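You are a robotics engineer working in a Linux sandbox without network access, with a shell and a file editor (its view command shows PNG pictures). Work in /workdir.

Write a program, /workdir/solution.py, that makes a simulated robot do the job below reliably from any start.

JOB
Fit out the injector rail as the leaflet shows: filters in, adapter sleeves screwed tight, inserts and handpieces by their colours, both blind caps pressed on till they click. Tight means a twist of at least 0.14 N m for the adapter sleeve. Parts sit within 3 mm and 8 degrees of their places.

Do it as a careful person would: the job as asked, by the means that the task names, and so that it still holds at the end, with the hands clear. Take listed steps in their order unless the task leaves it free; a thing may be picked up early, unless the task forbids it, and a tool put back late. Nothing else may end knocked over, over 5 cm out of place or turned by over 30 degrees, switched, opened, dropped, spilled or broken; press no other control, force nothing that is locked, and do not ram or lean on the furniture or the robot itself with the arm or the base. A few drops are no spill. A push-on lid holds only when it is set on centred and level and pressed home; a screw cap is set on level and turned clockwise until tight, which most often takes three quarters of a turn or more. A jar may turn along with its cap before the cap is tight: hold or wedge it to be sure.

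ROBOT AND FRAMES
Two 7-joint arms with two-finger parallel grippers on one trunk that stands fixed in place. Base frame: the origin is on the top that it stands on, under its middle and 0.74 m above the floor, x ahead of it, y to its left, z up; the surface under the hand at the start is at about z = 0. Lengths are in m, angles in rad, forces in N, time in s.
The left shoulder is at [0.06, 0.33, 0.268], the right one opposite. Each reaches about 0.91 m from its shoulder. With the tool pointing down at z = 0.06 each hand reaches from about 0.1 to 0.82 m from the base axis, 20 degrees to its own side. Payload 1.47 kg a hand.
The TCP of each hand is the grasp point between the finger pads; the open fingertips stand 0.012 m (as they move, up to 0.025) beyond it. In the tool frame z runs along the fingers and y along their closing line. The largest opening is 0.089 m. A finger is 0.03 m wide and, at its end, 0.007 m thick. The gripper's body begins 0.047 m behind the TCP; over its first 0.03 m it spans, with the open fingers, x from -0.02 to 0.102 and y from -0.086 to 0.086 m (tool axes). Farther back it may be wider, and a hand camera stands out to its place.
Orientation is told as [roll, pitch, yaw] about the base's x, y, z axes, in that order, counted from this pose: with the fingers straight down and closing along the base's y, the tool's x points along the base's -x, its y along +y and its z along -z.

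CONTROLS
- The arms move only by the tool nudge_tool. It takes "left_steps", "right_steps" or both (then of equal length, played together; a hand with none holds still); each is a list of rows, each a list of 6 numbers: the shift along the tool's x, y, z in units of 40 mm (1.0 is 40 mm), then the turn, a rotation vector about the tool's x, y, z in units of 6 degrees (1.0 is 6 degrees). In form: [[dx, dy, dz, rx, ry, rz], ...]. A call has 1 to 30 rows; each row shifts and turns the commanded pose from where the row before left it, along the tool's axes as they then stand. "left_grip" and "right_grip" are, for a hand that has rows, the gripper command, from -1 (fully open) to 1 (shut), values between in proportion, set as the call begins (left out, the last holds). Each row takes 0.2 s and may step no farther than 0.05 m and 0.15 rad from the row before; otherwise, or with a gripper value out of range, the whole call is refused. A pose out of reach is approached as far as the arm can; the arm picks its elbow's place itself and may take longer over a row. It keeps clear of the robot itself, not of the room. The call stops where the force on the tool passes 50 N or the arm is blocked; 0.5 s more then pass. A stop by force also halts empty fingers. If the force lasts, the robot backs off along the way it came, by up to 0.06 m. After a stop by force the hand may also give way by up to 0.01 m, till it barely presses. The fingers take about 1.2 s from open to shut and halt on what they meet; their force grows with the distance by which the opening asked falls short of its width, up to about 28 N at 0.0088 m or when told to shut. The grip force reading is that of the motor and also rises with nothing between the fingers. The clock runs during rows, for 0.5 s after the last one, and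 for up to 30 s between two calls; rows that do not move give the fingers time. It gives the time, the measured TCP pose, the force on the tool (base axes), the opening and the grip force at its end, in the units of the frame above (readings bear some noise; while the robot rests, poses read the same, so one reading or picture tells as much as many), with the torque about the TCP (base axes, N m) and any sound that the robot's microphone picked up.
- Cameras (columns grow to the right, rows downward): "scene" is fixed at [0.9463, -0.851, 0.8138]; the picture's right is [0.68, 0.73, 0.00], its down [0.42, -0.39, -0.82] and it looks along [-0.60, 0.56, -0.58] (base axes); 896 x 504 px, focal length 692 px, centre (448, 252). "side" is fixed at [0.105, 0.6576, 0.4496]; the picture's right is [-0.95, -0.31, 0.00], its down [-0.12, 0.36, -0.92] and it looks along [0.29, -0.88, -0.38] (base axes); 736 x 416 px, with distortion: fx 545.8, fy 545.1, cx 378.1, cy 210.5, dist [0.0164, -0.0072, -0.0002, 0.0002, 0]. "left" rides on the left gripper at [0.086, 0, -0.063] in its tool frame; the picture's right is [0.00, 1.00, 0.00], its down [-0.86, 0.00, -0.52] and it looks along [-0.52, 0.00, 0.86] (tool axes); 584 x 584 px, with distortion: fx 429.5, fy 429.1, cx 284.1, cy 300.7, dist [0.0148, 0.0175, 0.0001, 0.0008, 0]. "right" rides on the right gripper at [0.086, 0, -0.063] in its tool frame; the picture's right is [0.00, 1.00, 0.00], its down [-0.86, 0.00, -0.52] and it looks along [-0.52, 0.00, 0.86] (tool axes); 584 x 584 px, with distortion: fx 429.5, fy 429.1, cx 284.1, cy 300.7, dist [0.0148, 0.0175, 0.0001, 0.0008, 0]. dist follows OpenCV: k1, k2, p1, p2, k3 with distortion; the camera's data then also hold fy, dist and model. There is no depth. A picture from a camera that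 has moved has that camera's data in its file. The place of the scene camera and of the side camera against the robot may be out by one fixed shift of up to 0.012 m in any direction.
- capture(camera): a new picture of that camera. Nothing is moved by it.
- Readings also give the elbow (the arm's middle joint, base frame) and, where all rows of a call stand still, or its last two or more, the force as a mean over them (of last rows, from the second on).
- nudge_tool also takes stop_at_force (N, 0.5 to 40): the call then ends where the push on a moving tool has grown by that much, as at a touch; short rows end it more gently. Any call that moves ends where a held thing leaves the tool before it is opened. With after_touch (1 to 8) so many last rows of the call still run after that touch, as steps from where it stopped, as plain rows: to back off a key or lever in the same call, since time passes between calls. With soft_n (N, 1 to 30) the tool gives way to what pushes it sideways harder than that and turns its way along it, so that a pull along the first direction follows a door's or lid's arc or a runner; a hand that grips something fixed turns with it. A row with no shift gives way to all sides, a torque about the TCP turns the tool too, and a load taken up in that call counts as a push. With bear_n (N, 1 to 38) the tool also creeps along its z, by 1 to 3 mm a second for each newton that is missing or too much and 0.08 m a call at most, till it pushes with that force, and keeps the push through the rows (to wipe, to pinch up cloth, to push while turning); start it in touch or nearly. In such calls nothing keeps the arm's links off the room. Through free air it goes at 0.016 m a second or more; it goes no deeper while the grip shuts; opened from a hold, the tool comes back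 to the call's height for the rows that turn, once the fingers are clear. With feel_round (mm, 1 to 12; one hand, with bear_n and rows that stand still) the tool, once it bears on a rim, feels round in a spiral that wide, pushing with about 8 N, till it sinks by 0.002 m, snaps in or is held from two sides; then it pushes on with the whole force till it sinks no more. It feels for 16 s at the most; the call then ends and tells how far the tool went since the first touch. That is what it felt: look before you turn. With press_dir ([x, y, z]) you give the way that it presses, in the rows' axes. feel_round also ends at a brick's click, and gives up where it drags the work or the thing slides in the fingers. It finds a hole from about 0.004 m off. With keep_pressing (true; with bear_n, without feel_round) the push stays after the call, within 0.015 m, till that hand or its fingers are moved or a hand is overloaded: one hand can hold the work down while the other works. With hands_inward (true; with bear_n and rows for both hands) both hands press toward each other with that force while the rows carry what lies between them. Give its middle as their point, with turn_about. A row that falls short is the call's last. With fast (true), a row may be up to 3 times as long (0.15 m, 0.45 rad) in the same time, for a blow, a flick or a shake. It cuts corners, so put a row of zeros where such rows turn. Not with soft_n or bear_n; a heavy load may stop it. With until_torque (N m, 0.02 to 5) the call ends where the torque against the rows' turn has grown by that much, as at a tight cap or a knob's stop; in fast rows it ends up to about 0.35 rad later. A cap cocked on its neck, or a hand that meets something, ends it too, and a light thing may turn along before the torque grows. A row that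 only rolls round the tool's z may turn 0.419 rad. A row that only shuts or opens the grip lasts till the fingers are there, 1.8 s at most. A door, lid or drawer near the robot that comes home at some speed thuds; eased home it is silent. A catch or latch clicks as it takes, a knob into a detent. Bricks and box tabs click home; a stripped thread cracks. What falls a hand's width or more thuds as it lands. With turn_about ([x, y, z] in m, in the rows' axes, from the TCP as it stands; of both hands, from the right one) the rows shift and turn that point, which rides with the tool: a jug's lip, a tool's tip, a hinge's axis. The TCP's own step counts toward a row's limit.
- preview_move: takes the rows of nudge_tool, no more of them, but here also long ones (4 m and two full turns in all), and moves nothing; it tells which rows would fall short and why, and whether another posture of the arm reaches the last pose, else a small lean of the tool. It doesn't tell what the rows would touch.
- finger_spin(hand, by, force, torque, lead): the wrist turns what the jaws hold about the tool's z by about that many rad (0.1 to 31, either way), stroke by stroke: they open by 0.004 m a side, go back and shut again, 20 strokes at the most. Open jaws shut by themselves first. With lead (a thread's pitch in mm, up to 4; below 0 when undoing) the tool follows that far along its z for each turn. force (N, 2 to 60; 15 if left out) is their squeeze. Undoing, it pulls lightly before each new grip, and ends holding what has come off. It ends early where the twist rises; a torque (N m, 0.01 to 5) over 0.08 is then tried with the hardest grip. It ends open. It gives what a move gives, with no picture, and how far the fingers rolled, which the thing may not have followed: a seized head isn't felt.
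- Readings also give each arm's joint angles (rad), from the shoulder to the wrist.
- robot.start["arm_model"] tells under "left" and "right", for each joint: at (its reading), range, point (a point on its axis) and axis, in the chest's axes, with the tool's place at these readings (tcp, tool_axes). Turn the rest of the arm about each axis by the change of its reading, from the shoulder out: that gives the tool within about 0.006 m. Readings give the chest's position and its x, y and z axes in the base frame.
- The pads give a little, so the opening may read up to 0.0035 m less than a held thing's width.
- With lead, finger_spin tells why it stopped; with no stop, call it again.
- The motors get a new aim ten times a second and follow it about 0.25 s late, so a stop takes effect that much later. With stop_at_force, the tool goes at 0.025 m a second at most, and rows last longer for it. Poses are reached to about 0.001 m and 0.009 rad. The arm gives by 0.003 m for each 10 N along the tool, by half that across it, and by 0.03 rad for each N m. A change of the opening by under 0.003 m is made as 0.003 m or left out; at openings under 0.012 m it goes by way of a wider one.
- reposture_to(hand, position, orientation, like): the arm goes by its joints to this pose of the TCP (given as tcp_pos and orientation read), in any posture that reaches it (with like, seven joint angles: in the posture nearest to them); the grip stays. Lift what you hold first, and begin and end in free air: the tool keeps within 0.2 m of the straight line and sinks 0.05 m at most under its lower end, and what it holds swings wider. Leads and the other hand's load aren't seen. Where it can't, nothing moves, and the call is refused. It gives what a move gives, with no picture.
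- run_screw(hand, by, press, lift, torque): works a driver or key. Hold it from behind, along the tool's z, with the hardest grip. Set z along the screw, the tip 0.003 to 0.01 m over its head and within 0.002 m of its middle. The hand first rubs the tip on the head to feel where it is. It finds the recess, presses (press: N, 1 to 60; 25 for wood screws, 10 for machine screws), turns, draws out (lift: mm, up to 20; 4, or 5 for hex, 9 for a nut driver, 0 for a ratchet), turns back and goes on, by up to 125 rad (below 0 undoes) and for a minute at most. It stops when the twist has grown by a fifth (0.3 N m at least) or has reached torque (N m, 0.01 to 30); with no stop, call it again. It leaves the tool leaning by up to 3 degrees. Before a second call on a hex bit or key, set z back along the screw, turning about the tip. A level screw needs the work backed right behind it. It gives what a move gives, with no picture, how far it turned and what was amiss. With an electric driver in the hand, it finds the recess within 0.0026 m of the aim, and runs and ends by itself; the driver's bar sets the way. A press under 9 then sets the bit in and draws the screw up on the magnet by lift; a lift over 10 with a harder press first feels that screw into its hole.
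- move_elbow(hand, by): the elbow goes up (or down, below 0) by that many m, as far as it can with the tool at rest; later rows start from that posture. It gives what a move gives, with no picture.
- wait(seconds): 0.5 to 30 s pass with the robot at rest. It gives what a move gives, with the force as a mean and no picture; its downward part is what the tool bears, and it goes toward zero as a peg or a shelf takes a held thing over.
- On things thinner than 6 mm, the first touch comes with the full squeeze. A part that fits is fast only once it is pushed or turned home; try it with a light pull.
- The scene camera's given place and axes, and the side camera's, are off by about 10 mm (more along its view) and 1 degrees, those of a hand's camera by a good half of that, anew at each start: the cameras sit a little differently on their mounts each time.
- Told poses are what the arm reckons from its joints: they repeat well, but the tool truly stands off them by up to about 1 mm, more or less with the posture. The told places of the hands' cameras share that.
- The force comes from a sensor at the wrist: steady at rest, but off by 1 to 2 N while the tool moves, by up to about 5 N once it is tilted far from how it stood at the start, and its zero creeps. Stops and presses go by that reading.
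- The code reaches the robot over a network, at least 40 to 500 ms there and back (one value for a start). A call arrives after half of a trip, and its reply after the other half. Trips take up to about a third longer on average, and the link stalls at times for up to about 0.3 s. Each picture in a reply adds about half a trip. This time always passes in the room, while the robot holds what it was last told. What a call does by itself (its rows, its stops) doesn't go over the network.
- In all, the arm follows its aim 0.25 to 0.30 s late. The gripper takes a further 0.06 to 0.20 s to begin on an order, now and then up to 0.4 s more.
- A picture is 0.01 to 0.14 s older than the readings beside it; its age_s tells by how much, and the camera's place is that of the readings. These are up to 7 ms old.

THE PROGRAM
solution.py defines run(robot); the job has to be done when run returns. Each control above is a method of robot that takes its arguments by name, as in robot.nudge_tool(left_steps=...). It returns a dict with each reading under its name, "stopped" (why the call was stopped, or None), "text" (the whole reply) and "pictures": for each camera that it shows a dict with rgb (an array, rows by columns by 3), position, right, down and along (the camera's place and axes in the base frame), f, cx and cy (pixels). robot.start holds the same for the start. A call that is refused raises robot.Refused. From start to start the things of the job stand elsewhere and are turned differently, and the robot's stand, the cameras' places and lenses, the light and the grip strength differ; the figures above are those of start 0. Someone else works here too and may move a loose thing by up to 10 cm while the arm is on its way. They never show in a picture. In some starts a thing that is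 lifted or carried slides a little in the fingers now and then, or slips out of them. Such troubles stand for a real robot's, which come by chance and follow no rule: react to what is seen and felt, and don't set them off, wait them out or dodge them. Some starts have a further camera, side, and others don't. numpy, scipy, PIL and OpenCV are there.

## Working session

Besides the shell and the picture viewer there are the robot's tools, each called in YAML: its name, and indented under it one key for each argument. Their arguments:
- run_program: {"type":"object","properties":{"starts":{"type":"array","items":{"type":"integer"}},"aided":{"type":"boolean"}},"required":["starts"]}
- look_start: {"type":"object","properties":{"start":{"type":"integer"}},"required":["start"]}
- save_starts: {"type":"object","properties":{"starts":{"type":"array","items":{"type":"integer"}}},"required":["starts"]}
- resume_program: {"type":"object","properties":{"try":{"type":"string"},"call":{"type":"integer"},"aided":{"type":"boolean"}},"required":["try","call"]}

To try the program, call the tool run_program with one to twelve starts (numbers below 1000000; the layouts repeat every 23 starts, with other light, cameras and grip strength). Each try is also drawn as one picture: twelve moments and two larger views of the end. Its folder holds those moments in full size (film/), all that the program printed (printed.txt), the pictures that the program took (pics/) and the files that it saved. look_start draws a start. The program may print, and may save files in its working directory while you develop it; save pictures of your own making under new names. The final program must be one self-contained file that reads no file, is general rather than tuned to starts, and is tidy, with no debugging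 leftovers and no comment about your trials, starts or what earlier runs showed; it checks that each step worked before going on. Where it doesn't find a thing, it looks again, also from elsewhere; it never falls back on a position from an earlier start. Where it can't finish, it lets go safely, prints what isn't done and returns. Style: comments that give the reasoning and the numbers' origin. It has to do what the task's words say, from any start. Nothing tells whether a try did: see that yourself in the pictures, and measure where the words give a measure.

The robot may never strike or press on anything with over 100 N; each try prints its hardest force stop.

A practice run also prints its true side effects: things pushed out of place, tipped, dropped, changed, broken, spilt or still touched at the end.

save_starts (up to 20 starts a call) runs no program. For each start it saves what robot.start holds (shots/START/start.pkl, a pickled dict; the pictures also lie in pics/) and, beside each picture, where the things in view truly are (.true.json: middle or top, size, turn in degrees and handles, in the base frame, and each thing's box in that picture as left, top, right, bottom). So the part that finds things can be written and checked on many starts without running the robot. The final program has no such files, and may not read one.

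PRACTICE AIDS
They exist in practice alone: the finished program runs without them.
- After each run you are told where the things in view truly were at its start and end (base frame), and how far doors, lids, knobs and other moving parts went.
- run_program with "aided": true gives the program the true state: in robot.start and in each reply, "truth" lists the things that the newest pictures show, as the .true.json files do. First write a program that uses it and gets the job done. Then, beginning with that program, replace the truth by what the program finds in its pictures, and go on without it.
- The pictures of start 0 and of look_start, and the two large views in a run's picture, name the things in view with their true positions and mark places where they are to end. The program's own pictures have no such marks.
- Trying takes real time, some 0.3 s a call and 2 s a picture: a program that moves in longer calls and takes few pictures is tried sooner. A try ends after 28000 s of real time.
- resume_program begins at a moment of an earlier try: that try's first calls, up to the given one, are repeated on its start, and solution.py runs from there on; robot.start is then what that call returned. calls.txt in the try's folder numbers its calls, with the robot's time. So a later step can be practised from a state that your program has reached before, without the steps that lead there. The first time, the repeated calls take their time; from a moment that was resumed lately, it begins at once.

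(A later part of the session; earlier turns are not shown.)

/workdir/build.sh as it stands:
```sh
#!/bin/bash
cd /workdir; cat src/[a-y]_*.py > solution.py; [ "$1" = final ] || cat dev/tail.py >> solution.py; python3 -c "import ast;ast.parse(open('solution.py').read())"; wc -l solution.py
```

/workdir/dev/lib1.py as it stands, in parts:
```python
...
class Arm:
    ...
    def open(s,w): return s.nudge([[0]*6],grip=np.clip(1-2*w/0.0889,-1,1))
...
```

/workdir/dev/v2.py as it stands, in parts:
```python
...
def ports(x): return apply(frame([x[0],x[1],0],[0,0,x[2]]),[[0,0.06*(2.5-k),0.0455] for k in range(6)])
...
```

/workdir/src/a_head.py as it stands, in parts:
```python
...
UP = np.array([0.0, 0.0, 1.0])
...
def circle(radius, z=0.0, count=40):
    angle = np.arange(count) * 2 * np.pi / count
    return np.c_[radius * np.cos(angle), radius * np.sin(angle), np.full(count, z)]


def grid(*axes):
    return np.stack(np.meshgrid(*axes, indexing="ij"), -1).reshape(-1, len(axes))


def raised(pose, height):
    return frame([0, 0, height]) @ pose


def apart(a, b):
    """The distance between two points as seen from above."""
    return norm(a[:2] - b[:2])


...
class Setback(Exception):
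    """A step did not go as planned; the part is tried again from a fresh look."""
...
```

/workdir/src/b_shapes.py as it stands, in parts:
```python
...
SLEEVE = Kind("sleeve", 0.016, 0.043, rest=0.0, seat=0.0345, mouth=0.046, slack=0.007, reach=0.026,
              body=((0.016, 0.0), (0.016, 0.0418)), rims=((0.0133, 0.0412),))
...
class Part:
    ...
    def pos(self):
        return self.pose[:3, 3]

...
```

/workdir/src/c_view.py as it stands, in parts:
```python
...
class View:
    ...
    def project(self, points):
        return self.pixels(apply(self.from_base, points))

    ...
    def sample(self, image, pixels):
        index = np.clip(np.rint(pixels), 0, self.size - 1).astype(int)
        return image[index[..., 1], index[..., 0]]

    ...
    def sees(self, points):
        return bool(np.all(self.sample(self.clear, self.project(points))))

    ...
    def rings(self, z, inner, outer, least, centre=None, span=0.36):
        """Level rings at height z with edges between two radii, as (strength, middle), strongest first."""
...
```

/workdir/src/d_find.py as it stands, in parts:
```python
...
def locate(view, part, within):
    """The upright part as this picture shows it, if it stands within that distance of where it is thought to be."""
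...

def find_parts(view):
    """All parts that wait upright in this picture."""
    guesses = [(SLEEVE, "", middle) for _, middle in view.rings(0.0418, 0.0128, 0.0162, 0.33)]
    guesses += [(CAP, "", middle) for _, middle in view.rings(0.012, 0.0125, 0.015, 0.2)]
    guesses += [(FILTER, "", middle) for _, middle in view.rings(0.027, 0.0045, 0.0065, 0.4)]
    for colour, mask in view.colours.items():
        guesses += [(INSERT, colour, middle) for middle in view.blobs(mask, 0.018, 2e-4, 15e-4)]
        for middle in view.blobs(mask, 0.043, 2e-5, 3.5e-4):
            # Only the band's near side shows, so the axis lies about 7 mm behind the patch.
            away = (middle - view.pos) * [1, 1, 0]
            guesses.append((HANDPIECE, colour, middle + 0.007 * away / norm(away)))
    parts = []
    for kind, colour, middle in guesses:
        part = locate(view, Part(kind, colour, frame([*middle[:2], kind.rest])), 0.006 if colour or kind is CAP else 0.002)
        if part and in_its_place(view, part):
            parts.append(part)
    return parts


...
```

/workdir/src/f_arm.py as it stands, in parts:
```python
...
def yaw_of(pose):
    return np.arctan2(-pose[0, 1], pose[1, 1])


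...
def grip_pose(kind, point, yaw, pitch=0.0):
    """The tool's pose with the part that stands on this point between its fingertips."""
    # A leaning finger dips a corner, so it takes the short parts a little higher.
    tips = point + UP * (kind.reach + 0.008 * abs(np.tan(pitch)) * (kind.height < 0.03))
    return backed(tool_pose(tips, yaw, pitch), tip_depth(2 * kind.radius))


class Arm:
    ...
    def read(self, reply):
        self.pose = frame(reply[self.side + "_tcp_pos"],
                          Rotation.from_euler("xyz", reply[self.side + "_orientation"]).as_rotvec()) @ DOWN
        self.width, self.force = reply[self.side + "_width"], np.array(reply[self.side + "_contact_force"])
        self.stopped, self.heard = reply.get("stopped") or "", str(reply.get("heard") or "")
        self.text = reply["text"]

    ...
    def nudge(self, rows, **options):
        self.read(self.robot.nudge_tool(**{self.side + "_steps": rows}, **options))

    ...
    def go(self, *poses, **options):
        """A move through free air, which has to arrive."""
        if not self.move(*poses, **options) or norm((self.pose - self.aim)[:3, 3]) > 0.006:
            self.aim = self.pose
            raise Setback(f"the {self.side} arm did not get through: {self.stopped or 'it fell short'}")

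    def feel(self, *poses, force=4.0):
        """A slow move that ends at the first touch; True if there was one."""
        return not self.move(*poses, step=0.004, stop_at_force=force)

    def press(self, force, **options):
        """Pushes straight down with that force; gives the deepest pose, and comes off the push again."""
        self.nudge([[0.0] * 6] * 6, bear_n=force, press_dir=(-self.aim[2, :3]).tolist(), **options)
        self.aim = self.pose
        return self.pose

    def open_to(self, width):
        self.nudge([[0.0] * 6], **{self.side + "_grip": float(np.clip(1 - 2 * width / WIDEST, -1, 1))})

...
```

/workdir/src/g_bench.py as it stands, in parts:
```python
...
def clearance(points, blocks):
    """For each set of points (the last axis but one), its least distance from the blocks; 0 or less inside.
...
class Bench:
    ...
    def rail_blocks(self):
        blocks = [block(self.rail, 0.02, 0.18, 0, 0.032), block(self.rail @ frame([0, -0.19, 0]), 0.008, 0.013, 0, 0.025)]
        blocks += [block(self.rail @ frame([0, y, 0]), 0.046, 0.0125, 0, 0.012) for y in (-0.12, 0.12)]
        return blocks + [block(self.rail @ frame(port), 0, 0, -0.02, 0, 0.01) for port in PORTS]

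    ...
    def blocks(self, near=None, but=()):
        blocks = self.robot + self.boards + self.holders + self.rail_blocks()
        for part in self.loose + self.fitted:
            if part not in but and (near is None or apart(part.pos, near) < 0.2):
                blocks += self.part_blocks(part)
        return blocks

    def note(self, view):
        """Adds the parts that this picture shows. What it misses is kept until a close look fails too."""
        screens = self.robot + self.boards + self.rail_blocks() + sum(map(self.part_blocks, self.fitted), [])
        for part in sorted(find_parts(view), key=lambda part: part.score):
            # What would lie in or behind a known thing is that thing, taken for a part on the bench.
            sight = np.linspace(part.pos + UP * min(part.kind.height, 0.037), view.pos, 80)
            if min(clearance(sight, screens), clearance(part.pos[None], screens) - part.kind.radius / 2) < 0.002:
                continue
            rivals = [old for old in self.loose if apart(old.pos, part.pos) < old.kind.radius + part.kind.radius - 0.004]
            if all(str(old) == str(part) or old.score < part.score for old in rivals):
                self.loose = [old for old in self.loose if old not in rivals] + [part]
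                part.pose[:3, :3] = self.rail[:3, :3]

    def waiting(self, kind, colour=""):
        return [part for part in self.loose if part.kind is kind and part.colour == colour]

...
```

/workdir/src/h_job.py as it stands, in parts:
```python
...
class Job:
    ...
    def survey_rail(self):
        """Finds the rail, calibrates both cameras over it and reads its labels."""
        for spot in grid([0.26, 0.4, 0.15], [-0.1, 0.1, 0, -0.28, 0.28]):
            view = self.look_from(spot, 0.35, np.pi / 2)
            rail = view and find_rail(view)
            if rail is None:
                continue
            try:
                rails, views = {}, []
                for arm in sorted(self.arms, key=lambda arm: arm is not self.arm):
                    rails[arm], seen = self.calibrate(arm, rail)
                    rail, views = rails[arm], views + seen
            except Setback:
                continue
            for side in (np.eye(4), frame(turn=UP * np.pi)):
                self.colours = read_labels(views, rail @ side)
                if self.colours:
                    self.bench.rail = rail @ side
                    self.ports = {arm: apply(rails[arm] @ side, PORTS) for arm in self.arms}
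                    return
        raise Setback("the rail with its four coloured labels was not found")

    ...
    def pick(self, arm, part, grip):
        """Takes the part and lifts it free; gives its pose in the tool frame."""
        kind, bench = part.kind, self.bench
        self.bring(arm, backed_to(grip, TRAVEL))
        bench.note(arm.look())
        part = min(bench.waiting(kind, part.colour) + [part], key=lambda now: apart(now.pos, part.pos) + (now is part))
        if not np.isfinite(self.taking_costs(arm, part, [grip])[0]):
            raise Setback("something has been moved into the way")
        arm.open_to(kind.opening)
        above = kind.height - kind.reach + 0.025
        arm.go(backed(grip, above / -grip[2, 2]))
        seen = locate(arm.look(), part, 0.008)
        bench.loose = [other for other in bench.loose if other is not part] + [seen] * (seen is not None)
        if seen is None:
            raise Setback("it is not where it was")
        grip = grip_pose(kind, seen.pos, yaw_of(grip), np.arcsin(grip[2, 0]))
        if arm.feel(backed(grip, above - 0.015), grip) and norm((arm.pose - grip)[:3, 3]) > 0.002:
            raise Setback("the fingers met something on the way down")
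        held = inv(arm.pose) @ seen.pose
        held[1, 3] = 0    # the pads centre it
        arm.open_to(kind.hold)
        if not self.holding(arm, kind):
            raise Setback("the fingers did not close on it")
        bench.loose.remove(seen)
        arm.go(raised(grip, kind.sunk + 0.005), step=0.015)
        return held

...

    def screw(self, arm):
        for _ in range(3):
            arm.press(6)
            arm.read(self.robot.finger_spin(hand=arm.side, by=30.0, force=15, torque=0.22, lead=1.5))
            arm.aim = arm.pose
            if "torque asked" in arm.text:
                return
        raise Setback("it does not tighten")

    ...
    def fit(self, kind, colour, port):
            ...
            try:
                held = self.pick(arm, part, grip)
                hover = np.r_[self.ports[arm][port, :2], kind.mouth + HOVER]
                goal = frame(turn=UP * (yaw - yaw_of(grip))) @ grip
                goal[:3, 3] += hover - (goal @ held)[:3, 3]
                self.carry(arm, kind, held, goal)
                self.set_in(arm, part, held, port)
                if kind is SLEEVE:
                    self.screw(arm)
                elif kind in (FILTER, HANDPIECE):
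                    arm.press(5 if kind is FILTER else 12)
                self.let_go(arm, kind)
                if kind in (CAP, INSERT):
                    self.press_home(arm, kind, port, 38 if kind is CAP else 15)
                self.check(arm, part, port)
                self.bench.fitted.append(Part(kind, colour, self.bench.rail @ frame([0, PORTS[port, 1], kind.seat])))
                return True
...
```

```bash
cd /workdir && python3 - <<'EOF'
import re
def sub(f,a,b):
    s=open(f).read(); assert s.count(a)==1,(f,a,s.count(a)); open(f,'w').write(s.replace(a,b))
sub('src/d_find.py','view.rings(0.0418, 0.0128, 0.0162, 0.33)]','view.rings(0.0418, 0.0128, 0.0162, 0.4) if bore_shows(view, middle)]')
sub('src/d_find.py','view.rings(0.027, 0.0045, 0.0065, 0.4)]','view.rings(0.027, 0.0045, 0.0065, 0.7)]')
sub('src/d_find.py','''def find_parts(view):''','''def bore_shows(view, point):
    """Whether a sleeve's bore shows dark in its floor, 0.028 up; it does to 35 degrees off the axis."""
    bore, floor = (view.sample(view.grey, view.project(point * [1, 1, 0] + circle(radius, 0.028))) for radius in (0.0015, 0.006))
    return bore.min() < 0.6 * np.percentile(floor, 25)


def find_parts(view):''')
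sub('src/g_bench.py','''        """Adds the parts that this picture shows. What it misses is kept until a close look fails too."""
        screens = self.robot + self.boards + self.rail_blocks() + sum(map(self.part_blocks, self.fitted), [])
        for part in sorted(find_parts(view), key=lambda part: part.score):
''','''        """Adds the parts that this picture shows, and forgets those that it should show and doesn't."""
        screens = self.robot + self.boards + self.rail_blocks() + sum(map(self.part_blocks, self.fitted), [])
        for part in list(self.loose):
            sight = np.linspace(part.pos + UP * min(part.kind.height, 0.037), view.pos, 80)
            if (apart(part.pos, view.pos) < 0.5 * view.pos[2] and view.sees(sight[0] + circle(0.025))
                    and clearance(sight, self.blocks(but=[part])) > 0.01 and not locate(view, part, 0.003)):
                self.loose.remove(part)
        for part in sorted(find_parts(view), key=lambda part: part.score):
''')
sub('src/f_arm.py','''        """Pushes straight down with that force; gives the deepest pose, and comes off the push again."""
        self.nudge([[0.0] * 6] * 6, bear_n=force, press_dir=(-self.aim[2, :3]).tolist(), **options)
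        self.aim = self.pose
        return self.pose
''','''        """Pushes straight down with that force, which leaves the aim 0.4 mm too deep for each newton."""
        self.nudge([[0.0] * 6] * 6, bear_n=force, press_dir=(-self.aim[2, :3]).tolist(), **options)
        self.aim = raised(self.pose, -0.0004 * force)
''')
sub('src/h_job.py','''    def screw(self, arm):
        for _ in range(3):
            arm.press(6)
            arm.read(self.robot.finger_spin(hand=arm.side, by=30.0, force=15, torque=0.22, lead=1.5))
            arm.aim = arm.pose
            if "torque asked" in arm.text:
                return
''','''    def screw(self, arm, port):
        arm.open_to(SLEEVE.opening)
        arm.go(grip_pose(SLEEVE, np.r_[self.ports[arm][port, :2], SLEEVE.seat + 0.004], yaw_of(arm.aim)))
        arm.open_to(0)
        arm.press(6)
        for _ in range(3):
            arm.read(self.robot.finger_spin(hand=arm.side, by=13.0, force=15, torque=0.22, lead=1.5))
            arm.aim = arm.pose
            if "torque asked" in arm.text:
                return
''')
sub('src/h_job.py','self.screw(arm)','self.screw(arm, port)')
sub('src/h_job.py','''        part = min(bench.waiting(kind, part.colour) + [part], key=lambda now: apart(now.pos, part.pos) + (now is part))
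        if not''','''        part = next((now for now in bench.waiting(kind, part.colour) if apart(now.pos, part.pos) < 0.006), None)
        if part is None:
            raise Setback("it is not where it was")
        if not''')
sub('src/h_job.py','grid([0.26, 0.4, 0.15], [-0.1, 0.1, 0, -0.28, 0.28])','grid([0.26, 0.4, 0.15], [-0.2, 0.0, -0.1, 0.1, -0.3, 0.25])')
EOF
./build.sh && cd dev && time python3 t17.py
```

```text
1297 solution.py
0 18 ['sleeve0.6']
    F l y-140/220 p0 c0.0 2.7s | F l y-140/220 p0 c0.0 0.7s | F l y180/180 p0 c0.0 0.5s | F l y180/180 p0 c0.0 0.3s | S l y40/40 p0 c0.0 1.0s | S l y50/50 p0 c0.0 0.7s | S l y50/50 p0 c0.2 0.6s | S l y90/90 p0 c0.5 0.4s | C l y-130/230 p0 c0.0 0.7s | C l y-0/40 p0 c0.0 0.2s | rI l y-150/210 p-26 c0.4 1.4s | bI l y-120/240 p-18 c0.3 1.1s | gI r y140/140 p-10 c0.3 0.7s | yI r y70/70 p0 c0.2 0.3s | rH r y180/180 p-26 c0.5 1.8s | bH r y160/160 p-10 c1.0 1.4s | gH r y170/170 p-10 c0.3 0.9s | yH r y170/170 p-10 c0.3 0.8s
5 18 ['sleeve0.5']
    F l y-140/220 p0 c0.0 2.8s | F l y110/110 p0 c0.0 0.8s | F l y70/70 p0 c0.0 0.6s | F l y50/50 p0 c0.0 0.4s | S l y10/10 p0 c0.0 1.0s | S l y-120/240 p0 c0.0 0.7s | S l y130/130 p0 c0.1 0.6s | S l y-130/230 p0 c0.1 0.4s | C l y100/100 p0 c0.0 0.6s | C l y30/40 p0 c0.3 0.4s | rI l y60/60 p18 c0.0 1.2s | bI l y80/80 p10 c0.3 0.7s | gI r y130/130 p0 c0.2 0.3s | yI r y150/150 p-26 c0.3 1.3s | rH r y150/150 p0 c3.8 2.4s | bH r y160/160 p-10 c0.8 0.8s | gH r y150/150 p0 c1.1 0.9s | yH r y170/170 p-10 c0.4 0.9s
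8 18 ['sleeve0.5', 'sleeve0.6']
    F r y-80/280 p0 c0.0 2.7s | F r y-10/350 p0 c0.0 0.7s | F r y-140/220 p0 c0.0 1.4s | F l y120/120 p0 c0.0 0.9s | S l y10/10 p0 c0.0 0.9s | S l y-120/240 p0 c0.2 0.7s | S l y-120/240 p0 c0.3 0.5s | S l y-130/230 p0 c0.3 0.3s | C l y170/140 p0 c0.0 0.6s | C l y60/60 p0 c0.2 0.4s | rI r y170/170 p-18 c0.3 1.1s | bI r y-130/230 p-10 c0.3 0.7s | gI r y30/260 p-10 c0.2 0.9s | yI r y140/140 p-10 c0.3 0.6s | rH r y180/180 p-26 c0.4 1.7s | bH r y160/160 p-10 c0.9 1.4s | gH r y170/170 p-10 c0.3 0.9s | yH r y170/170 p-10 c0.3 0.8s
13 18 ['green handpiece0.6', 'sleeve0.6']
    F r y-70/290 p0 c0.0 2.7s | F r y-150/210 p0 c0.0 0.8s | F r y-40/320 p0 c0.0 1.5s | F l y-140/220 p0 c0.0 0.9s | S l y10/10 p0 c0.0 0.9s | S l y50/50 p0 c0.1 0.7s | S l y70/70 p0 c0.1 0.5s | S l y60/60 p0 c0.2 0.4s | C l y110/110 p0 c0.0 0.6s | C l y-140/220 p0 c0.1 0.4s | rI r y-50/310 p0 c1.3 0.8s | bI l y-140/230 p-10 c0.0 0.7s | gI l y-140/230 p-18 c0.3 0.9s | yI r y150/150 p-26 c0.3 1.3s | rH r y170/170 p-26 c1.6 2.3s | bH r y160/160 p-10 c0.8 0.8s | gH r y150/150 p0 c1.0 0.8s | yH r y170/170 p-10 c0.3 0.9s
17 18 ['sleeve0.5', 'sleeve0.5']
    F r y-70/290 p0 c0.0 2.7s | F r y-50/310 p0 c0.0 0.7s | F r y-140/220 p0 c0.0 1.4s | F l y110/110 p0 c0.0 0.9s | S l y170/170 p0 c0.1 0.9s | S l y130/130 p0 c0.2 0.6s | S l y120/120 p0 c0.2 0.5s | S r y-80/280 p0 c0.0 0.3s | C r y-130/230 p0 c0.0 0.5s | C l y180/240 p-10 c1.9 2.4s | rI l y60/60 p18 c0.0 1.2s | bI l y-120/240 p-18 c0.2 0.9s | gI r y30/80 p0 c0.2 0.3s | yI r y150/170 p-18 c0.3 1.1s | rH r y180/180 p-18 c1.3 1.7s | bH r y150/150 p-10 c1.1 1.4s | gH r y170/170 p-10 c0.4 0.9s | yH r y170/170 p-10 c0.4 0.9s
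22 17 ['red handpiece0.6']
    F l y-160/200 p0 c0.0 2.1s | F l y-170/190 p0 c0.0 1.6s | F l y170/170 p0 c0.0 1.2s | F l y160/160 p0 c0.0 0.3s | S l y-160/200 p0 c0.0 0.7s | S l y-170/190 p0 c0.0 0.6s | S l y-150/210 p0 c0.1 0.4s | S l y-160/200 p0 c0.3 0.3s | C l y-150/210 p0 c0.0 0.6s | C l y130/180 p0 c2.9 3.1s | rI l y130/130 p0 c0.9 1.2s | bI r y-130/230 p-10 c0.0 0.7s | gI r y150/180 p0 c1.6 1.7s | yellowinsert NONE(0) | rH r y140/140 p-26 c1.2 2.3s | bH r y-30/330 p-26 c0.8 1.7s | gH r y-70/290 p0 c1.0 1.1s | yH l y160/160 p10 c0.9 1.5s
real	3m8.645s
user	3m5.508s
sys	0m3.181s
```

run_program:
  starts: [101,102,103,104,105,106,107,114]

```text
start 101: the program ran to its end; ended at 1207 s after 454 calls; force stops 0; side effects: none; picture: runs/012_start101/film.png
truly, at the start (base frame, m): ceramic filter middle [0.395, 0.201, 0.016], turned -90.0 degrees; red insert middle [0.314, -0.364, 0.013], turned -53.0 degrees; red-banded handpiece middle [0.382, -0.389, 0.063], turned -180.0 degrees; ceramic filter middle [0.395, 0.157, 0.016], turned -90.0 degrees; blue insert middle [0.16, -0.311, 0.013], turned -94.0 degrees; blue-banded handpiece middle [0.382, -0.493, 0.066], turned -180.0 degrees; ceramic filter middle [0.395, 0.113, 0.016], turned -90.0 degrees; green insert middle [0.299, -0.466, 0.013], turned -95.0 degrees; green-banded handpiece middle [0.385, -0.337, 0.066], turned -180.0 degrees; ceramic filter middle [0.395, 0.069, 0.016], turned -90.0 degrees; yellow insert middle [0.234, -0.445, 0.013], turned -75.0 degrees; yellow-banded handpiece middle [0.382, -0.441, 0.06], turned -180.0 degrees; adapter sleeve middle [0.376, -0.011, 0.022], turned -96.0 degrees; adapter sleeve middle [0.163, 0.111, 0.022], turned -119.0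 degrees; adapter sleeve middle [0.31, 0.041, 0.022], turned -97.0 degrees; adapter sleeve middle [0.31, 0.125, 0.022], turned -76.0 degrees
truly, at the end (base frame, m): red insert middle [0.265, -0.05, 0.076], turned -54.0 degrees; red-banded handpiece middle [0.262, -0.05, 0.122], turned 180.0 degrees; blue insert middle [0.265, -0.11, 0.076], turned -94.0 degrees; blue-banded handpiece middle [0.262, -0.11, 0.125], turned -180.0 degrees; green insert middle [0.265, -0.17, 0.076], turned -96.0 degrees; green-banded handpiece middle [0.264, -0.17, 0.125], turned 180.0 degrees; yellow insert middle [0.265, -0.23, 0.076], turned -78.0 degrees; yellow-banded handpiece middle [0.262, -0.23, 0.119], turned 180.0 degrees; adapter sleeve middle [0.265, -0.05, 0.056], turned -95.0 degrees; adapter sleeve middle [0.265, -0.23, 0.056], turned -119.0 degrees; adapter sleeve middle [0.265, -0.17, 0.056], turned -77.0 degrees; adapter sleeve middle [0.265, -0.11, 0.056], turned -76.0 degrees; blind cap middle [0.265, 0.01, 0.044], turned -69.0 degrees; blind cap middle [0.265, -0.29, 0.044], turned -98.0 degrees; molar tooth middle [0.287, 0.496, 0.031], turned -90.0 degrees; incisor tooth middle [0.287, 0.552, 0.034], turned -90.0 degrees
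sleeve: it is not where it was
red handpiece: it is not where it was
red handpiece: it is not where it was
red handpiece: something has been moved into the way

start 102: the program ran to its end; ended at 1866 s after 672 calls; force stops 0; side effects: none; picture: runs/012_start102/film.png
truly, at the start (base frame, m): ceramic filter middle [0.395, 0.201, 0.016], turned -90.0 degrees; red insert middle [0.184, -0.413, 0.013], turned -79.0 degrees; red-banded handpiece middle [0.382, -0.389, 0.063], turned -180.0 degrees; ceramic filter middle [0.395, 0.157, 0.016], turned -90.0 degrees; blue insert middle [0.322, -0.325, 0.013], turned -113.0 degrees; blue-banded handpiece middle [0.382, -0.493, 0.066], turned 180.0 degrees; ceramic filter middle [0.395, 0.113, 0.016], turned -90.0 degrees; green insert middle [0.315, -0.435, 0.013], turned -87.0 degrees; green-banded handpiece middle [0.385, -0.337, 0.066], turned -180.0 degrees; ceramic filter middle [0.395, 0.069, 0.016], turned -90.0 degrees; yellow insert middle [0.251, -0.481, 0.013], turned -90.0 degrees; yellow-banded handpiece middle [0.382, -0.441, 0.06], turned -180.0 degrees; adapter sleeve middle [0.376, -0.022, 0.022], turned -68.0 degrees; adapter sleeve middle [0.164, 0.094, 0.022], turned -116.0 degrees; adapter sleeve middle [0.275, 0.116, 0.022], turned -56.0 degrees; adapter sleeve middle [0.333, 0.136, 0.022], turned -111.0 degrees
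truly, at the end (base frame, m): ceramic filter middle [0.265, -0.11, 0.046], turned -90.0 degrees; red insert middle [0.265, -0.049, 0.076], turned -81.0 degrees; red-banded handpiece middle [0.262, -0.049, 0.122], turned 180.0 degrees; ceramic filter middle [0.265, -0.05, 0.046], turned -90.0 degrees; blue insert middle [0.265, -0.11, 0.076], turned -60.0 degrees; blue-banded handpiece middle [0.262, -0.11, 0.125], turned 169.0 degrees; ceramic filter middle [0.265, -0.17, 0.046], turned -100.0 degrees; green insert middle [0.265, -0.17, 0.076], turned -179.0 degrees; green-banded handpiece middle [0.265, -0.17, 0.125], turned -169.0 degrees; ceramic filter middle [0.265, -0.231, 0.046], turned -99.0 degrees; yellow insert middle [0.264, -0.23, 0.076], turned -87.0 degrees; yellow-banded handpiece middle [0.353, -0.245, 0.009], turned 59.0 degrees; adapter sleeve middle [0.265, -0.05, 0.056], turned -66.0 degrees; adapter sleeve middle [0.265, -0.17, 0.056], turned -114.0 degrees; adapter sleeve middle [0.265, -0.23, 0.056], turned -56.0 degrees; adapter sleeve middle [0.265, -0.11, 0.056], turned -111.0 degrees
sleeve: it is not where it was
sleeve: it is not where it was
red handpiece: something has been moved into the way
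blue handpiece: it has slipped out of the fingers
not done: blue handpiece 2
green handpiece: it is not where it was
green handpiece: it is not where it was
green handpiece: it is not where it was
green handpiece: it is not where it was
yellow handpiece: it has slipped out of the fingers
yellow handpiece: it is not where it was
yellow handpiece: it is not where it was
yellow handpiece: it is not where it was
yellow handpiece: it is not where it was
yellow handpiece: it is not where it was
not done: yellow handpiece 4

start 103: the program ran to its end; ended at 1150 s after 441 calls; force stops 0; side effects: none; picture: runs/012_start103/film.png
truly, at the start (base frame, m): ceramic filter middle [0.395, 0.2, 0.016], turned -89.0 degrees; red insert middle [0.177, -0.319, 0.013], turned -104.0 degrees; red-banded handpiece middle [0.382, -0.389, 0.063], turned -180.0 degrees; ceramic filter middle [0.395, 0.157, 0.016], turned -90.0 degrees; blue insert middle [0.21, -0.387, 0.013], turned -74.0 degrees; blue-banded handpiece middle [0.382, -0.493, 0.066], turned -180.0 degrees; ceramic filter middle [0.395, 0.113, 0.016], turned -90.0 degrees; green insert middle [0.323, -0.432, 0.013], turned -104.0 degrees; green-banded handpiece middle [0.385, -0.337, 0.066], turned -180.0 degrees; ceramic filter middle [0.395, 0.069, 0.016], turned -90.0 degrees; yellow insert middle [0.221, -0.471, 0.013], turned -121.0 degrees; yellow-banded handpiece middle [0.382, -0.441, 0.06], turned -180.0 degrees; adapter sleeve middle [0.169, 0.062, 0.022], turned -90.0 degrees; adapter sleeve middle [0.242, 0.157, 0.022], turned -62.0 degrees; adapter sleeve middle [0.351, 0.0, 0.022], turned -59.0 degrees; adapter sleeve middle [0.313, 0.074, 0.022], turned -103.0 degrees
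truly, at the end (base frame, m): ceramic filter middle [0.265, -0.229, 0.046], turned -89.0 degrees; red insert middle [0.264, -0.05, 0.076], turned -105.0 degrees; red-banded handpiece middle [0.261, -0.05, 0.122], turned -180.0 degrees; ceramic filter middle [0.265, -0.17, 0.046], turned -90.0 degrees; blue insert middle [0.265, -0.11, 0.076], turned -67.0 degrees; blue-banded handpiece middle [0.262, -0.11, 0.125], turned -180.0 degrees; ceramic filter middle [0.266, -0.05, 0.046], turned -90.0 degrees; green insert middle [0.265, -0.17, 0.076], turned 158.0 degrees; green-banded handpiece middle [0.264, -0.17, 0.125], turned -180.0 degrees; yellow insert middle [0.265, -0.23, 0.076], turned -121.0 degrees; yellow-banded handpiece middle [0.262, -0.23, 0.119], turned -179.0 degrees; adapter sleeve middle [0.265, -0.17, 0.056], turned -82.0 degrees; adapter sleeve middle [0.265, -0.23, 0.056], turned -61.0 degrees; adapter sleeve middle [0.265, -0.11, 0.056], turned -55.0 degrees; adapter sleeve middle [0.265, -0.05, 0.056], turned -102.0 degrees; blind cap middle [0.265, 0.01, 0.044], turned -80.0 degrees
green insert: it is not where it was

start 104: the program ran to its end; ended at 1497 s after 541 calls; force stops 0; side effects: none; picture: runs/012_start104/film.png
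truly, at the start (base frame, m): ceramic filter middle [0.395, 0.201, 0.016], turned -90.0 degrees; red insert middle [0.38, -0.274, 0.013], turned -77.0 degrees; red-banded handpiece middle [0.382, -0.389, 0.063], turned -180.0 degrees; ceramic filter middle [0.395, 0.157, 0.016], turned -90.0 degrees; blue insert middle [0.232, -0.357, 0.013], turned -60.0 degrees; blue-banded handpiece middle [0.382, -0.493, 0.066], turned 180.0 degrees; ceramic filter middle [0.395, 0.113, 0.016], turned -90.0 degrees; green insert middle [0.316, -0.437, 0.013], turned -70.0 degrees; green-banded handpiece middle [0.385, -0.337, 0.066], turned -180.0 degrees; ceramic filter middle [0.395, 0.069, 0.016], turned -90.0 degrees; yellow insert middle [0.114, -0.471, 0.013], turned -94.0 degrees; yellow-banded handpiece middle [0.382, -0.441, 0.06], turned -180.0 degrees; adapter sleeve middle [0.229, 0.028, 0.022], turned -80.0 degrees; adapter sleeve middle [0.149, 0.036, 0.022], turned -94.0 degrees; adapter sleeve middle [0.354, 0.05, 0.022], turned -74.0 degrees; adapter sleeve middle [0.337, 0.193, 0.022], turned -60.0 degrees
truly, at the end (base frame, m): ceramic filter middle [0.265, -0.231, 0.046], turned -91.0 degrees; red insert middle [0.265, -0.05, 0.076], turned -81.0 degrees; red-banded handpiece middle [0.262, -0.051, 0.122], turned -176.0 degrees; ceramic filter middle [0.265, -0.051, 0.046], turned -90.0 degrees; blue insert middle [0.265, -0.11, 0.076], turned -38.0 degrees; blue-banded handpiece middle [0.421, -0.134, 0.008], turned -8.0 degrees; ceramic filter middle [0.265, -0.111, 0.046], turned -90.0 degrees; green insert middle [0.264, -0.17, 0.076], turned -179.0 degrees; green-banded handpiece middle [0.264, -0.171, 0.125], turned -180.0 degrees; ceramic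 filter middle [0.265, -0.171, 0.046], turned -90.0 degrees; yellow insert middle [0.265, -0.23, 0.076], turned -63.0 degrees; yellow-banded handpiece middle [0.261, -0.23, 0.119], turned 180.0 degrees; adapter sleeve middle [0.265, -0.23, 0.056], turned -102.0 degrees; adapter sleeve middle [0.265, -0.17, 0.056], turned -93.0 degrees; adapter sleeve middle [0.265, -0.05, 0.056], turned -74.0 degrees; adapter sleeve middle [0.265, -0.11, 0.056], turned -57.0 degrees
sleeve: it is not where it was
sleeve: it is not where it was
blue handpiece: the right arm did not get through: stopped in row 15 (right hand): the held thing left the tool; the commanded pose is now the measured one
blue handpiece: it is not where it was
not done: blue handpiece 2
green handpiece: it is not where it was
green handpiece: it is not where it was
green handpiece: it is not where it was
green handpiece: it is not where it was

start 105: the program ran to its end; ended at 1229 s after 442 calls; force stops 0; side effects: none; picture: runs/012_start105/film.png
truly, at the start (base frame, m): ceramic filter middle [0.395, 0.201, 0.016], turned -90.0 degrees; red insert middle [0.305, -0.364, 0.013], turned -58.0 degrees; red-banded handpiece middle [0.382, -0.389, 0.063], turned -180.0 degrees; ceramic filter middle [0.395, 0.157, 0.016], turned -90.0 degrees; blue insert middle [0.195, -0.295, 0.013], turned -128.0 degrees; blue-banded handpiece middle [0.382, -0.493, 0.066], turned -180.0 degrees; ceramic filter middle [0.395, 0.113, 0.016], turned -90.0 degrees; green insert middle [0.183, -0.358, 0.013], turned -125.0 degrees; green-banded handpiece middle [0.385, -0.337, 0.066], turned -180.0 degrees; ceramic filter middle [0.395, 0.069, 0.016], turned -90.0 degrees; yellow insert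 middle [0.134, -0.419, 0.013], turned -92.0 degrees; yellow-banded handpiece middle [0.382, -0.441, 0.06], turned -180.0 degrees; adapter sleeve middle [0.154, 0.086, 0.022], turned -111.0 degrees; adapter sleeve middle [0.266, 0.111, 0.022], turned -112.0 degrees; adapter sleeve middle [0.389, -0.032, 0.022], turned -54.0 degrees; adapter sleeve middle [0.335, 0.217, 0.022], turned -81.0 degrees
truly, at the end (base frame, m): ceramic filter middle [0.266, -0.17, 0.046], turned -90.0 degrees; red insert middle [0.265, -0.05, 0.076], turned -58.0 degrees; red-banded handpiece middle [0.263, -0.05, 0.122], turned -180.0 degrees; ceramic filter middle [0.266, -0.23, 0.046], turned -90.0 degrees; blue insert middle [0.265, -0.11, 0.076], turned -116.0 degrees; blue-banded handpiece middle [0.263, -0.11, 0.125], turned 180.0 degrees; ceramic filter middle [0.266, -0.11, 0.046], turned -90.0 degrees; green insert middle [0.265, -0.17, 0.076], turned -116.0 degrees; green-banded handpiece middle [0.266, -0.17, 0.125], turned 179.0 degrees; ceramic filter middle [0.265, -0.051, 0.046], turned -120.0 degrees; yellow insert middle [0.265, -0.23, 0.076], turned -91.0 degrees; yellow-banded handpiece middle [0.262, -0.231, 0.119], turned -179.0 degrees; adapter sleeve middle [0.265, -0.23, 0.056], turned -110.0 degrees; adapter sleeve middle [0.265, -0.11, 0.056], turned -104.0 degrees; adapter sleeve middle [0.265, -0.05, 0.056], turned -48.0 degrees; adapter sleeve middle [0.265, -0.17, 0.056], turned -81.0 degrees
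sleeve: it is not where it was
sleeve: it is not where it was
red insert: the left arm did not get through: it fell short
red insert: the left arm can't get there: it found no way there; nothing moved

start 106: the program ran to its end; ended at 1233 s after 452 calls; force stops 0; side effects: none; picture: runs/012_start106/film.png
truly, at the start (base frame, m): ceramic filter middle [0.395, 0.201, 0.016], turned -90.0 degrees; red insert middle [0.321, -0.314, 0.013], turned -122.0 degrees; red-banded handpiece middle [0.382, -0.389, 0.063], turned -180.0 degrees; ceramic filter middle [0.395, 0.157, 0.016], turned -90.0 degrees; blue insert middle [0.312, -0.375, 0.013], turned -110.0 degrees; blue-banded handpiece middle [0.382, -0.493, 0.066], turned 180.0 degrees; ceramic filter middle [0.395, 0.113, 0.016], turned -90.0 degrees; green insert middle [0.253, -0.404, 0.013], turned -87.0 degrees; green-banded handpiece middle [0.385, -0.337, 0.066], turned -180.0 degrees; ceramic filter middle [0.395, 0.069, 0.016], turned -90.0 degrees; yellow insert middle [0.314, -0.465, 0.013], turned -88.0 degrees; yellow-banded handpiece middle [0.382, -0.441, 0.06], turned -180.0 degrees; adapter sleeve middle [0.158, -0.013, 0.022], turned -97.0 degrees; adapter sleeve middle [0.14, 0.056, 0.022], turned -71.0 degrees; adapter sleeve middle [0.338, 0.058, 0.022], turned -116.0 degrees; adapter sleeve middle [0.222, 0.084, 0.022], turned -123.0 degrees
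truly, at the end (base frame, m): ceramic filter middle [0.265, -0.051, 0.046], turned -90.0 degrees; red insert middle [0.265, -0.05, 0.076], turned -125.0 degrees; red-banded handpiece middle [0.262, -0.05, 0.122], turned -180.0 degrees; ceramic filter middle [0.265, -0.23, 0.046], turned -90.0 degrees; blue insert middle [0.265, -0.11, 0.076], turned 178.0 degrees; blue-banded handpiece middle [0.262, -0.11, 0.125], turned -177.0 degrees; ceramic filter middle [0.265, -0.171, 0.046], turned -90.0 degrees; green insert middle [0.265, -0.17, 0.076], turned -83.0 degrees; green-banded handpiece middle [0.364, -0.136, 0.009], turned -179.0 degrees; ceramic filter middle [0.265, -0.111, 0.046], turned -90.0 degrees; yellow insert middle [0.265, -0.23, 0.076], turned 144.0 degrees; yellow-banded handpiece middle [0.262, -0.229, 0.119], turned -180.0 degrees; adapter sleeve middle [0.265, -0.05, 0.056], turned -89.0 degrees; adapter sleeve middle [0.265, -0.23, 0.056], turned -63.0 degrees; adapter sleeve middle [0.265, -0.11, 0.056], turned -113.0 degrees; adapter sleeve middle [0.265, -0.17, 0.056], turned -113.0 degrees
green handpiece: the right arm did not get through: stopped in row 8 (right hand): the held thing left the tool; the commanded pose is now the measured one
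not done: green handpiece 3

start 107: the program ran to its end; ended at 1037 s after 429 calls; force stops 0; side effects: none; picture: runs/012_start107/film.png
truly, at the start (base frame, m): ceramic filter middle [0.395, 0.201, 0.016], turned -90.0 degrees; red insert middle [0.298, -0.389, 0.013], turned -60.0 degrees; red-banded handpiece middle [0.382, -0.389, 0.063], turned -180.0 degrees; ceramic filter middle [0.395, 0.157, 0.016], turned -90.0 degrees; blue insert middle [0.193, -0.428, 0.013], turned -105.0 degrees; blue-banded handpiece middle [0.382, -0.493, 0.066], turned 180.0 degrees; ceramic filter middle [0.395, 0.113, 0.016], turned -90.0 degrees; green insert middle [0.309, -0.461, 0.013], turned -74.0 degrees; green-banded handpiece middle [0.385, -0.337, 0.066], turned -180.0 degrees; ceramic filter middle [0.395, 0.069, 0.016], turned -90.0 degrees; yellow insert middle [0.124, -0.472, 0.013], turned -111.0 degrees; yellow-banded handpiece middle [0.382, -0.441, 0.06], turned -180.0 degrees; adapter sleeve middle [0.145, 0.036, 0.022], turned -116.0 degrees; adapter sleeve middle [0.166, 0.14, 0.022], turned -81.0 degrees; adapter sleeve middle [0.329, 0.072, 0.022], turned -112.0 degrees; adapter sleeve middle [0.268, 0.16, 0.022], turned -101.0 degrees
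truly, at the end (base frame, m): red insert middle [0.266, -0.05, 0.076], turned -90.0 degrees; red-banded handpiece middle [0.262, -0.05, 0.122], turned 180.0 degrees; ceramic filter middle [0.265, -0.05, 0.046], turned -90.0 degrees; blue insert middle [0.265, -0.11, 0.076], turned -116.0 degrees; blue-banded handpiece middle [0.262, -0.11, 0.125], turned 180.0 degrees; green insert middle [0.265, -0.17, 0.076], turned 155.0 degrees; green-banded handpiece middle [0.265, -0.17, 0.125], turned 179.0 degrees; ceramic filter middle [0.266, -0.23, 0.046], turned -90.0 degrees; yellow insert middle [0.265, -0.23, 0.076], turned -89.0 degrees; yellow-banded handpiece middle [0.261, -0.23, 0.119], turned 180.0 degrees; adapter sleeve middle [0.265, -0.11, 0.056], turned -116.0 degrees; adapter sleeve middle [0.265, -0.23, 0.056], turned -81.0 degrees; adapter sleeve middle [0.265, -0.05, 0.056], turned -105.0 degrees; adapter sleeve middle [0.265, -0.17, 0.056], turned -102.0 degrees; blind cap middle [0.265, 0.01, 0.044], turned -83.0 degrees; blind cap middle [0.265, -0.29, 0.044], turned -75.0 degrees

start 114: the program ran to its end; ended at 1435 s after 585 calls; force stops 1, the hardest at 67 N; side effects: wr insert yellow on the floor; picture: runs/012_start114/film.png
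truly, at the start (base frame, m): ceramic filter middle [0.563, 0.287, 0.016], turned -135.0 degrees; red insert middle [0.126, -0.045, 0.013], turned -153.0 degrees; red-banded handpiece middle [0.136, -0.121, 0.063], turned 135.0 degrees; ceramic filter middle [0.532, 0.256, 0.016], turned -135.0 degrees; blue insert middle [0.039, 0.08, 0.013], turned -145.0 degrees; blue-banded handpiece middle [0.063, -0.194, 0.066], turned 135.0 degrees; ceramic filter middle [0.501, 0.225, 0.016], turned -135.0 degrees; green insert middle [0.062, -0.117, 0.013], turned -143.0 degrees; green-banded handpiece middle [0.175, -0.086, 0.066], turned 135.0 degrees; ceramic filter middle [0.47, 0.194, 0.016], turned -135.0 degrees; yellow insert middle [-0.088, 0.01, 0.013], turned -142.0 degrees; yellow-banded handpiece middle [0.1, -0.158, 0.06], turned 135.0 degrees; adapter sleeve middle [0.349, 0.39, 0.022], turned -119.0 degrees; adapter sleeve middle [0.421, 0.403, 0.022], turned -108.0 degrees; adapter sleeve middle [0.301, 0.321, 0.022], turned -150.0 degrees; adapter sleeve middle [0.406, 0.305, 0.022], turned -134.0 degrees
truly, at the end (base frame, m): ceramic filter middle [0.293, 0.201, 0.046], turned -135.0 degrees; red insert middle [0.294, 0.201, 0.076], turned -155.0 degrees; red-banded handpiece middle [0.292, 0.203, 0.122], turned 135.0 degrees; ceramic filter middle [0.252, 0.159, 0.046], turned -135.0 degrees; blue insert middle [0.251, 0.159, 0.076], turned -145.0 degrees; blue-banded handpiece middle [0.009, -0.12, 0.06], turned 155.0 degrees; ceramic filter middle [0.209, 0.117, 0.046], turned -135.0 degrees; green insert middle [0.168, 0.161, 0.015], turned 172.0 degrees; green-banded handpiece middle [0.175, -0.086, 0.066], turned 135.0 degrees; ceramic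 filter middle [0.167, 0.074, 0.046], turned -135.0 degrees; yellow-banded handpiece middle [0.164, 0.076, 0.116], turned 135.0 degrees; adapter sleeve middle [0.209, 0.117, 0.056], turned -116.0 degrees; adapter sleeve middle [0.293, 0.202, 0.056], turned -107.0 degrees; adapter sleeve middle [0.166, 0.074, 0.056], turned -150.0 degrees; adapter sleeve middle [0.251, 0.159, 0.056], turned -133.0 degrees; blind cap middle [0.336, 0.244, 0.044], turned -157.0 degrees
blue insert: the right arm can't get there: it found no way there; nothing moved
green insert: the left arm did not get through: it fell short
green insert: the left arm did not get through: it fell short
green insert: the left arm can't get there: it found no way there; nothing moved
green insert: the right arm did not get through: it fell short
not done: green insert 3
yellow insert: the left arm did not get through: it fell short
not done: yellow insert 4
blue handpiece: the right arm can't get there: it found no way there; nothing moved
blue handpiece: the right arm did not get through: it fell short
not done: blue handpiece 2
green handpiece: it is not where it was
green handpiece: it is not where it was
green handpiece: it is not where it was
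green handpiece: it is not where it was
green handpiece: it is not where it was
green handpiece: it is not where it was
not done: green handpiece 3
yellow handpiece: the left arm can't get there: it found no way there; nothing moved
yellow handpiece: the left arm can't get there: it found no way there; nothing moved
yellow handpiece: it is not where it was
```

```bash
cd /workdir && f() { sed -E 's/ +/ /g; s/\[ /[/g; s/ \]/]/g; s/(fit|work)\///g; s/stop_at_force/saf/' | cut -c1-$1; }; for r in 102 104 106; do echo "== $r"; grep -B7 -A1 -E "(carry|set_in) SETBACK" runs/012_start$r/out.txt | f 215; done
```

```text
== 102
386 1033s r pick/feel {'saf': 4.0} [0.3889 -0.4949 0.0835] w 0.0336 0.0 F [0.1 1.3 0.8] q7 -0.1 
387 1034s r pick/open_to {'right_grip': 1.0} [0.3891 -0.495 0.0837] w 0.0176 20.7 F [0.1 1.1 1.] q7 -0.1 
388 1035s r pick/go [0.3893 -0.4945 0.1133] w 0.0132 7.4 F [-0.3 1.1 0.7] q7 -0.1 
 pick ( right <blue handpiece [0.3851 -0.493 0.006] 0.86> [0.3892 -0.4945 0.0826]r[-3.053 0.538 0.267]) -> [0.0094 0. 0.077]r[3.05 -0.54 -0.27] 1.8s
389 1040s r carry/go [0.2689 -0.1115 0.2219] w 0.0132 20.7 F [0. 0.9 0.3] q7 0.7 
 carry ( right handpiece [0.0094 0. 0.077]r[3.05 -0.54 -0.27] [0.269 -0.1112 0.2215]r[-3.053 0.538 0.267]) -> None 0.0s
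390 look r pose-aim [0. -0.2 0.9] [1. -2. -0.]
 set_in SETBACK it has slipped out of the fingers
391 1042s r open_to {'right_grip': 0.26} [0.2693 -0.1116 0.222] w 0.0336 0.1 F [0. 0.8 1.] q7 0.7 
--
493 1334s r pick/feel {'saf': 4.0} [0.3889 -0.4419 0.0818] w 0.0332 0.1 F [-0.8 0.9 1.3] q7 -0.1 
494 1335s r pick/open_to {'right_grip': 1.0} [0.389 -0.442 0.082] w 0.0172 20.8 F [-0.9 0.6 1.4] q7 -0.1 
495 1336s r pick/go [0.3894 -0.4418 0.1106] w 0.0132 1.1 F [-0.8 1. 1.2] q7 -0.1 
 pick ( right <yellow handpiece [0.3837 -0.4407 0.006] 0.81> [0.388 -0.4414 0.0826]r[-3.103 0.271 0.271]) -> [0.0093 0. 0.0753]r[3.102 -0.275 -0.272] 1.7s
496 1340s r carry/go [0.2689 -0.2307 0.2186] w 0.0112 21.2 F [-0.7 0.9 0.4] q7 0.3 
 carry ( right handpiece [0.0093 0. 0.0753]r[3.102 -0.275 -0.272] [0.2689 -0.2305 0.2198]r[-3.103 0.271 0.271]) -> None 0.0s
497 look r pose-aim [-0. -0.2 -1.1] [1. -0. 0.]
 set_in SETBACK it has slipped out of the fingers
498 1342s r open_to {'right_grip': 0.26} [0.2692 -0.2308 0.2186] w 0.0332 0.0 F [-0.7 0.8 1.2] q7 0.3 
== 104
413 look r pose-aim [0.2 -0.2 0.1] [4. 1. 1.]
 locate (view <blue handpiece [0.3847 -0.4936 0.006] 0.86> 0.0080) -> <blue handpiece [0.385 -0.4934 0.006] 0.93> 0.0s
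414 1142s r pick/feel {'saf': 4.0} [0.3886 -0.4945 0.0816] w 0.0331 0.0 F [0.5 0.8 -0.1] q7 -0.1 
415 1144s r pick/open_to {'right_grip': 1.0} [0.3887 -0.4944 0.0817] w 0.0176 28.2 F [0.5 1. 0.] q7 -0.1 
416 1145s r pick/go [0.3889 -0.4945 0.1112] w 0.014 2.6 F [1. 1.5 -0.1] q7 -0.1 
 pick ( right <blue handpiece [0.3854 -0.4938 0.006] 0.88> [0.3894 -0.4953 0.0826]r[-3.053 0.538 0.267]) -> [0.0093 0. 0.0751]r[3.048 -0.543 -0.265] 1.7s
417 1149s r carry/go [0.3352 -0.1653 0.2179] w 0.0 20.9 F [0.6 1. -0.3] q7 0.6 stopped in row 15 (right hand): the held thing left the tool; the commanded pose is now the measured one thud
 carry SETBACK the right arm did not get through: stopped in row 15 (right hand): the held thing left the tool; the commanded pose is now the measured one
418 1151s r open_to {'right_grip': 0.26} [0.3352 -0.1656 0.218] w 0.0328 0.1 F [0.6 0.8 -0.3] q7 0.6 
== 106
398 look r pose-aim [-0.5 -0.1 0.1] [4. -3. 4.]
 locate (view <green handpiece [0.3845 -0.3362 0.006] 0.86> 0.0080) -> <green handpiece [0.3846 -0.3366 0.006] 0.88> 0.0s
399 1094s r pick/feel {'saf': 4.0} [0.3884 -0.3378 0.0815] w 0.0323 0.0 F [-0.5 -0.3 -0.1] q7 0.1 
400 1096s r pick/open_to {'right_grip': 1.0} [0.3883 -0.3379 0.0816] w 0.0176 27.7 F [-0.4 -0.5 0.] q7 0.1 
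401 1097s r pick/go [0.3889 -0.338 0.1108] w 0.0176 27.8 F [-0.5 -0.6 -0.7] q7 0.1 
 pick ( right <green handpiece [0.3852 -0.3364 0.006] 0.90> [0.3895 -0.3371 0.0826]r[-3.103 0.271 0.271]) -> [0.0093 0. 0.075]r[3.099 -0.276 -0.273] 2.0s
402 1100s r carry/go [0.3231 -0.2088 0.2183] w 0.0 22.5 F [-0.3 -0.3 0.] q7 0.4 stopped in row 8 (right hand): the held thing left the tool; the commanded pose is now the measured one thud
 carry SETBACK the right arm did not get through: stopped in row 8 (right hand): the held thing left the tool; the commanded pose is now the measured one
403 1101s r open_to {'right_grip': 0.26} [0.3229 -0.2086 0.2181] w 0.0328 0.1 F [-0.3 -0.2 0.] q7 0.4 
```

```bash
cd /workdir && python3 - <<'EOF'
import re,glob,numpy as np
for r in (101,102,103,104,105,106,107,114):
    out=[]
    for l in open(f'runs/012_start{r}/out.txt'):
        if 'see_held' in l:
            m=re.findall(r'<([a-z ]+) \[([^\]]+)\] ([0-9.]+)>',l)
            a,b=[np.array(x[1].split(),float) for x in m]; out.append(f"{m[0][0].split()[-1][0].upper()}{float(m[1][2]):.1f}/{np.linalg.norm(a-b)*1e3:.0f}")
        if re.match(r'\s+set_in \(',l): out[-1]+=f"/{float(l.split('->')[1].split()[0])*1e3:.0f}"
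    print(r,' '.join(out))
EOF
```

```text
101 F0.7/0/0 F0.7/0/-0 F0.6/0/-0 F0.8/1/0 S0.5/0/4 S0.6/0/4 S0.6/0/4 S0.7/0/4 C0.6/0/1 C0.5/0/1 I0.4/0/-1 I0.5/0/-1 I0.5/0/-1 I0.4/0 I0.5/3/-0 H0.7/2/-0 H0.8/1/-1 H0.5/1 H0.5/1/-1 H0.9/1 H1.0/1/-1
102 F0.8/1/0 F0.6/0/0 F0.8/0/0 F0.7/1/0 S0.7/1/4 S0.6/0/4 S0.8/0/4 S0.7/0/4 C0.6/0/1 C0.4/0/1 I0.3/0/-1 I0.4/1/-1 I0.5/0/-2 I0.5/0/-1 H0.7/1/-1 H0.9/2 H0.9/2 H0.8/4/5
103 F0.6/0/0 F0.7/0/-0 F0.7/0/-0 F0.5/0/0 S0.6/1/4 S0.6/0/4 S0.5/0/5 S0.5/0/4 C0.4/0/1 C0.6/0 C1.0/1/2 I0.5/1/-1 I0.4/0 I0.4/2/1 I0.4/1/-1 I0.5/1/-1 H0.8/2/-1 H0.8/2/-1 H1.0/1/-1 H0.5/0 H0.5/0/-0
104 F0.6/0/-0 F0.6/0/0 F0.5/1/-0 F0.8/2/1 S0.6/1 S0.6/1/4 S0.6/1/4 S0.7/2/4 S0.8/0/4 C0.6/0 C1.0/1/-5 C0.5/0 C0.8/1/2 I0.5/0/-1 I0.5/1 I0.1/0/6 I0.5/0/-1 I0.5/0/-1 H0.8/3/0 H0.9/2/-1 H0.8/0/-0
105 F0.7/0/-0 F0.6/0/-0 F0.6/1/-0 F0.7/1/0 S0.6/0/5 S0.6/1/5 S0.6/0/4 S0.7/1/4 C0.5/0 C0.6/1/1 C0.6/0/1 I0.5/1/-1 I0.5/1/-1 I0.4/0/-1 I0.5/0/-1 H0.7/1/-0 H0.4/0/-0 H0.5/0 H0.7/2/-1 H0.9/2/-0
106 F0.7/0/-1 F0.6/1/-0 F0.6/1/-0 F0.8/1 F0.8/0/-0 S0.6/0/5 S0.7/0/4 S0.6/0/4 S0.7/1/4 C0.6/1 C1.0/1/2 C0.6/1/2 I0.6/1/-1 I0.5/0/-1 I0.5/0/-1 I0.4/0/-1 H0.7/1/-0 H1.0/1/-0 H0.6/0/-0
107 F0.7/0/-0 F0.9/1/0 F0.7/0/0 F0.7/0/0 S0.8/0/4 S0.7/1/5 S0.7/1/4 S0.7/1/4 C0.5/0/1 C0.7/0/1 I0.5/1/-0 I0.5/0 I0.5/3/-4 I0.6/0/-1 I0.4/0/-0 H0.8/3/-1 H0.8/2/0 H0.6/1 H0.8/1/-1 H0.8/0/-1
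114 F0.8/0 F0.8/0/-0 F0.7/1 F0.8/0/-0 F0.7/1/-0 F0.8/1/0 S0.8/0/4 S0.8/0/4 S0.8/1/4 S0.8/0/4 C0.6/0 C1.0/1/1 C0.5/0/2 I0.5/0/-1 I0.4/0/-1 H0.8/3/-1 H1.0/1/-4
```

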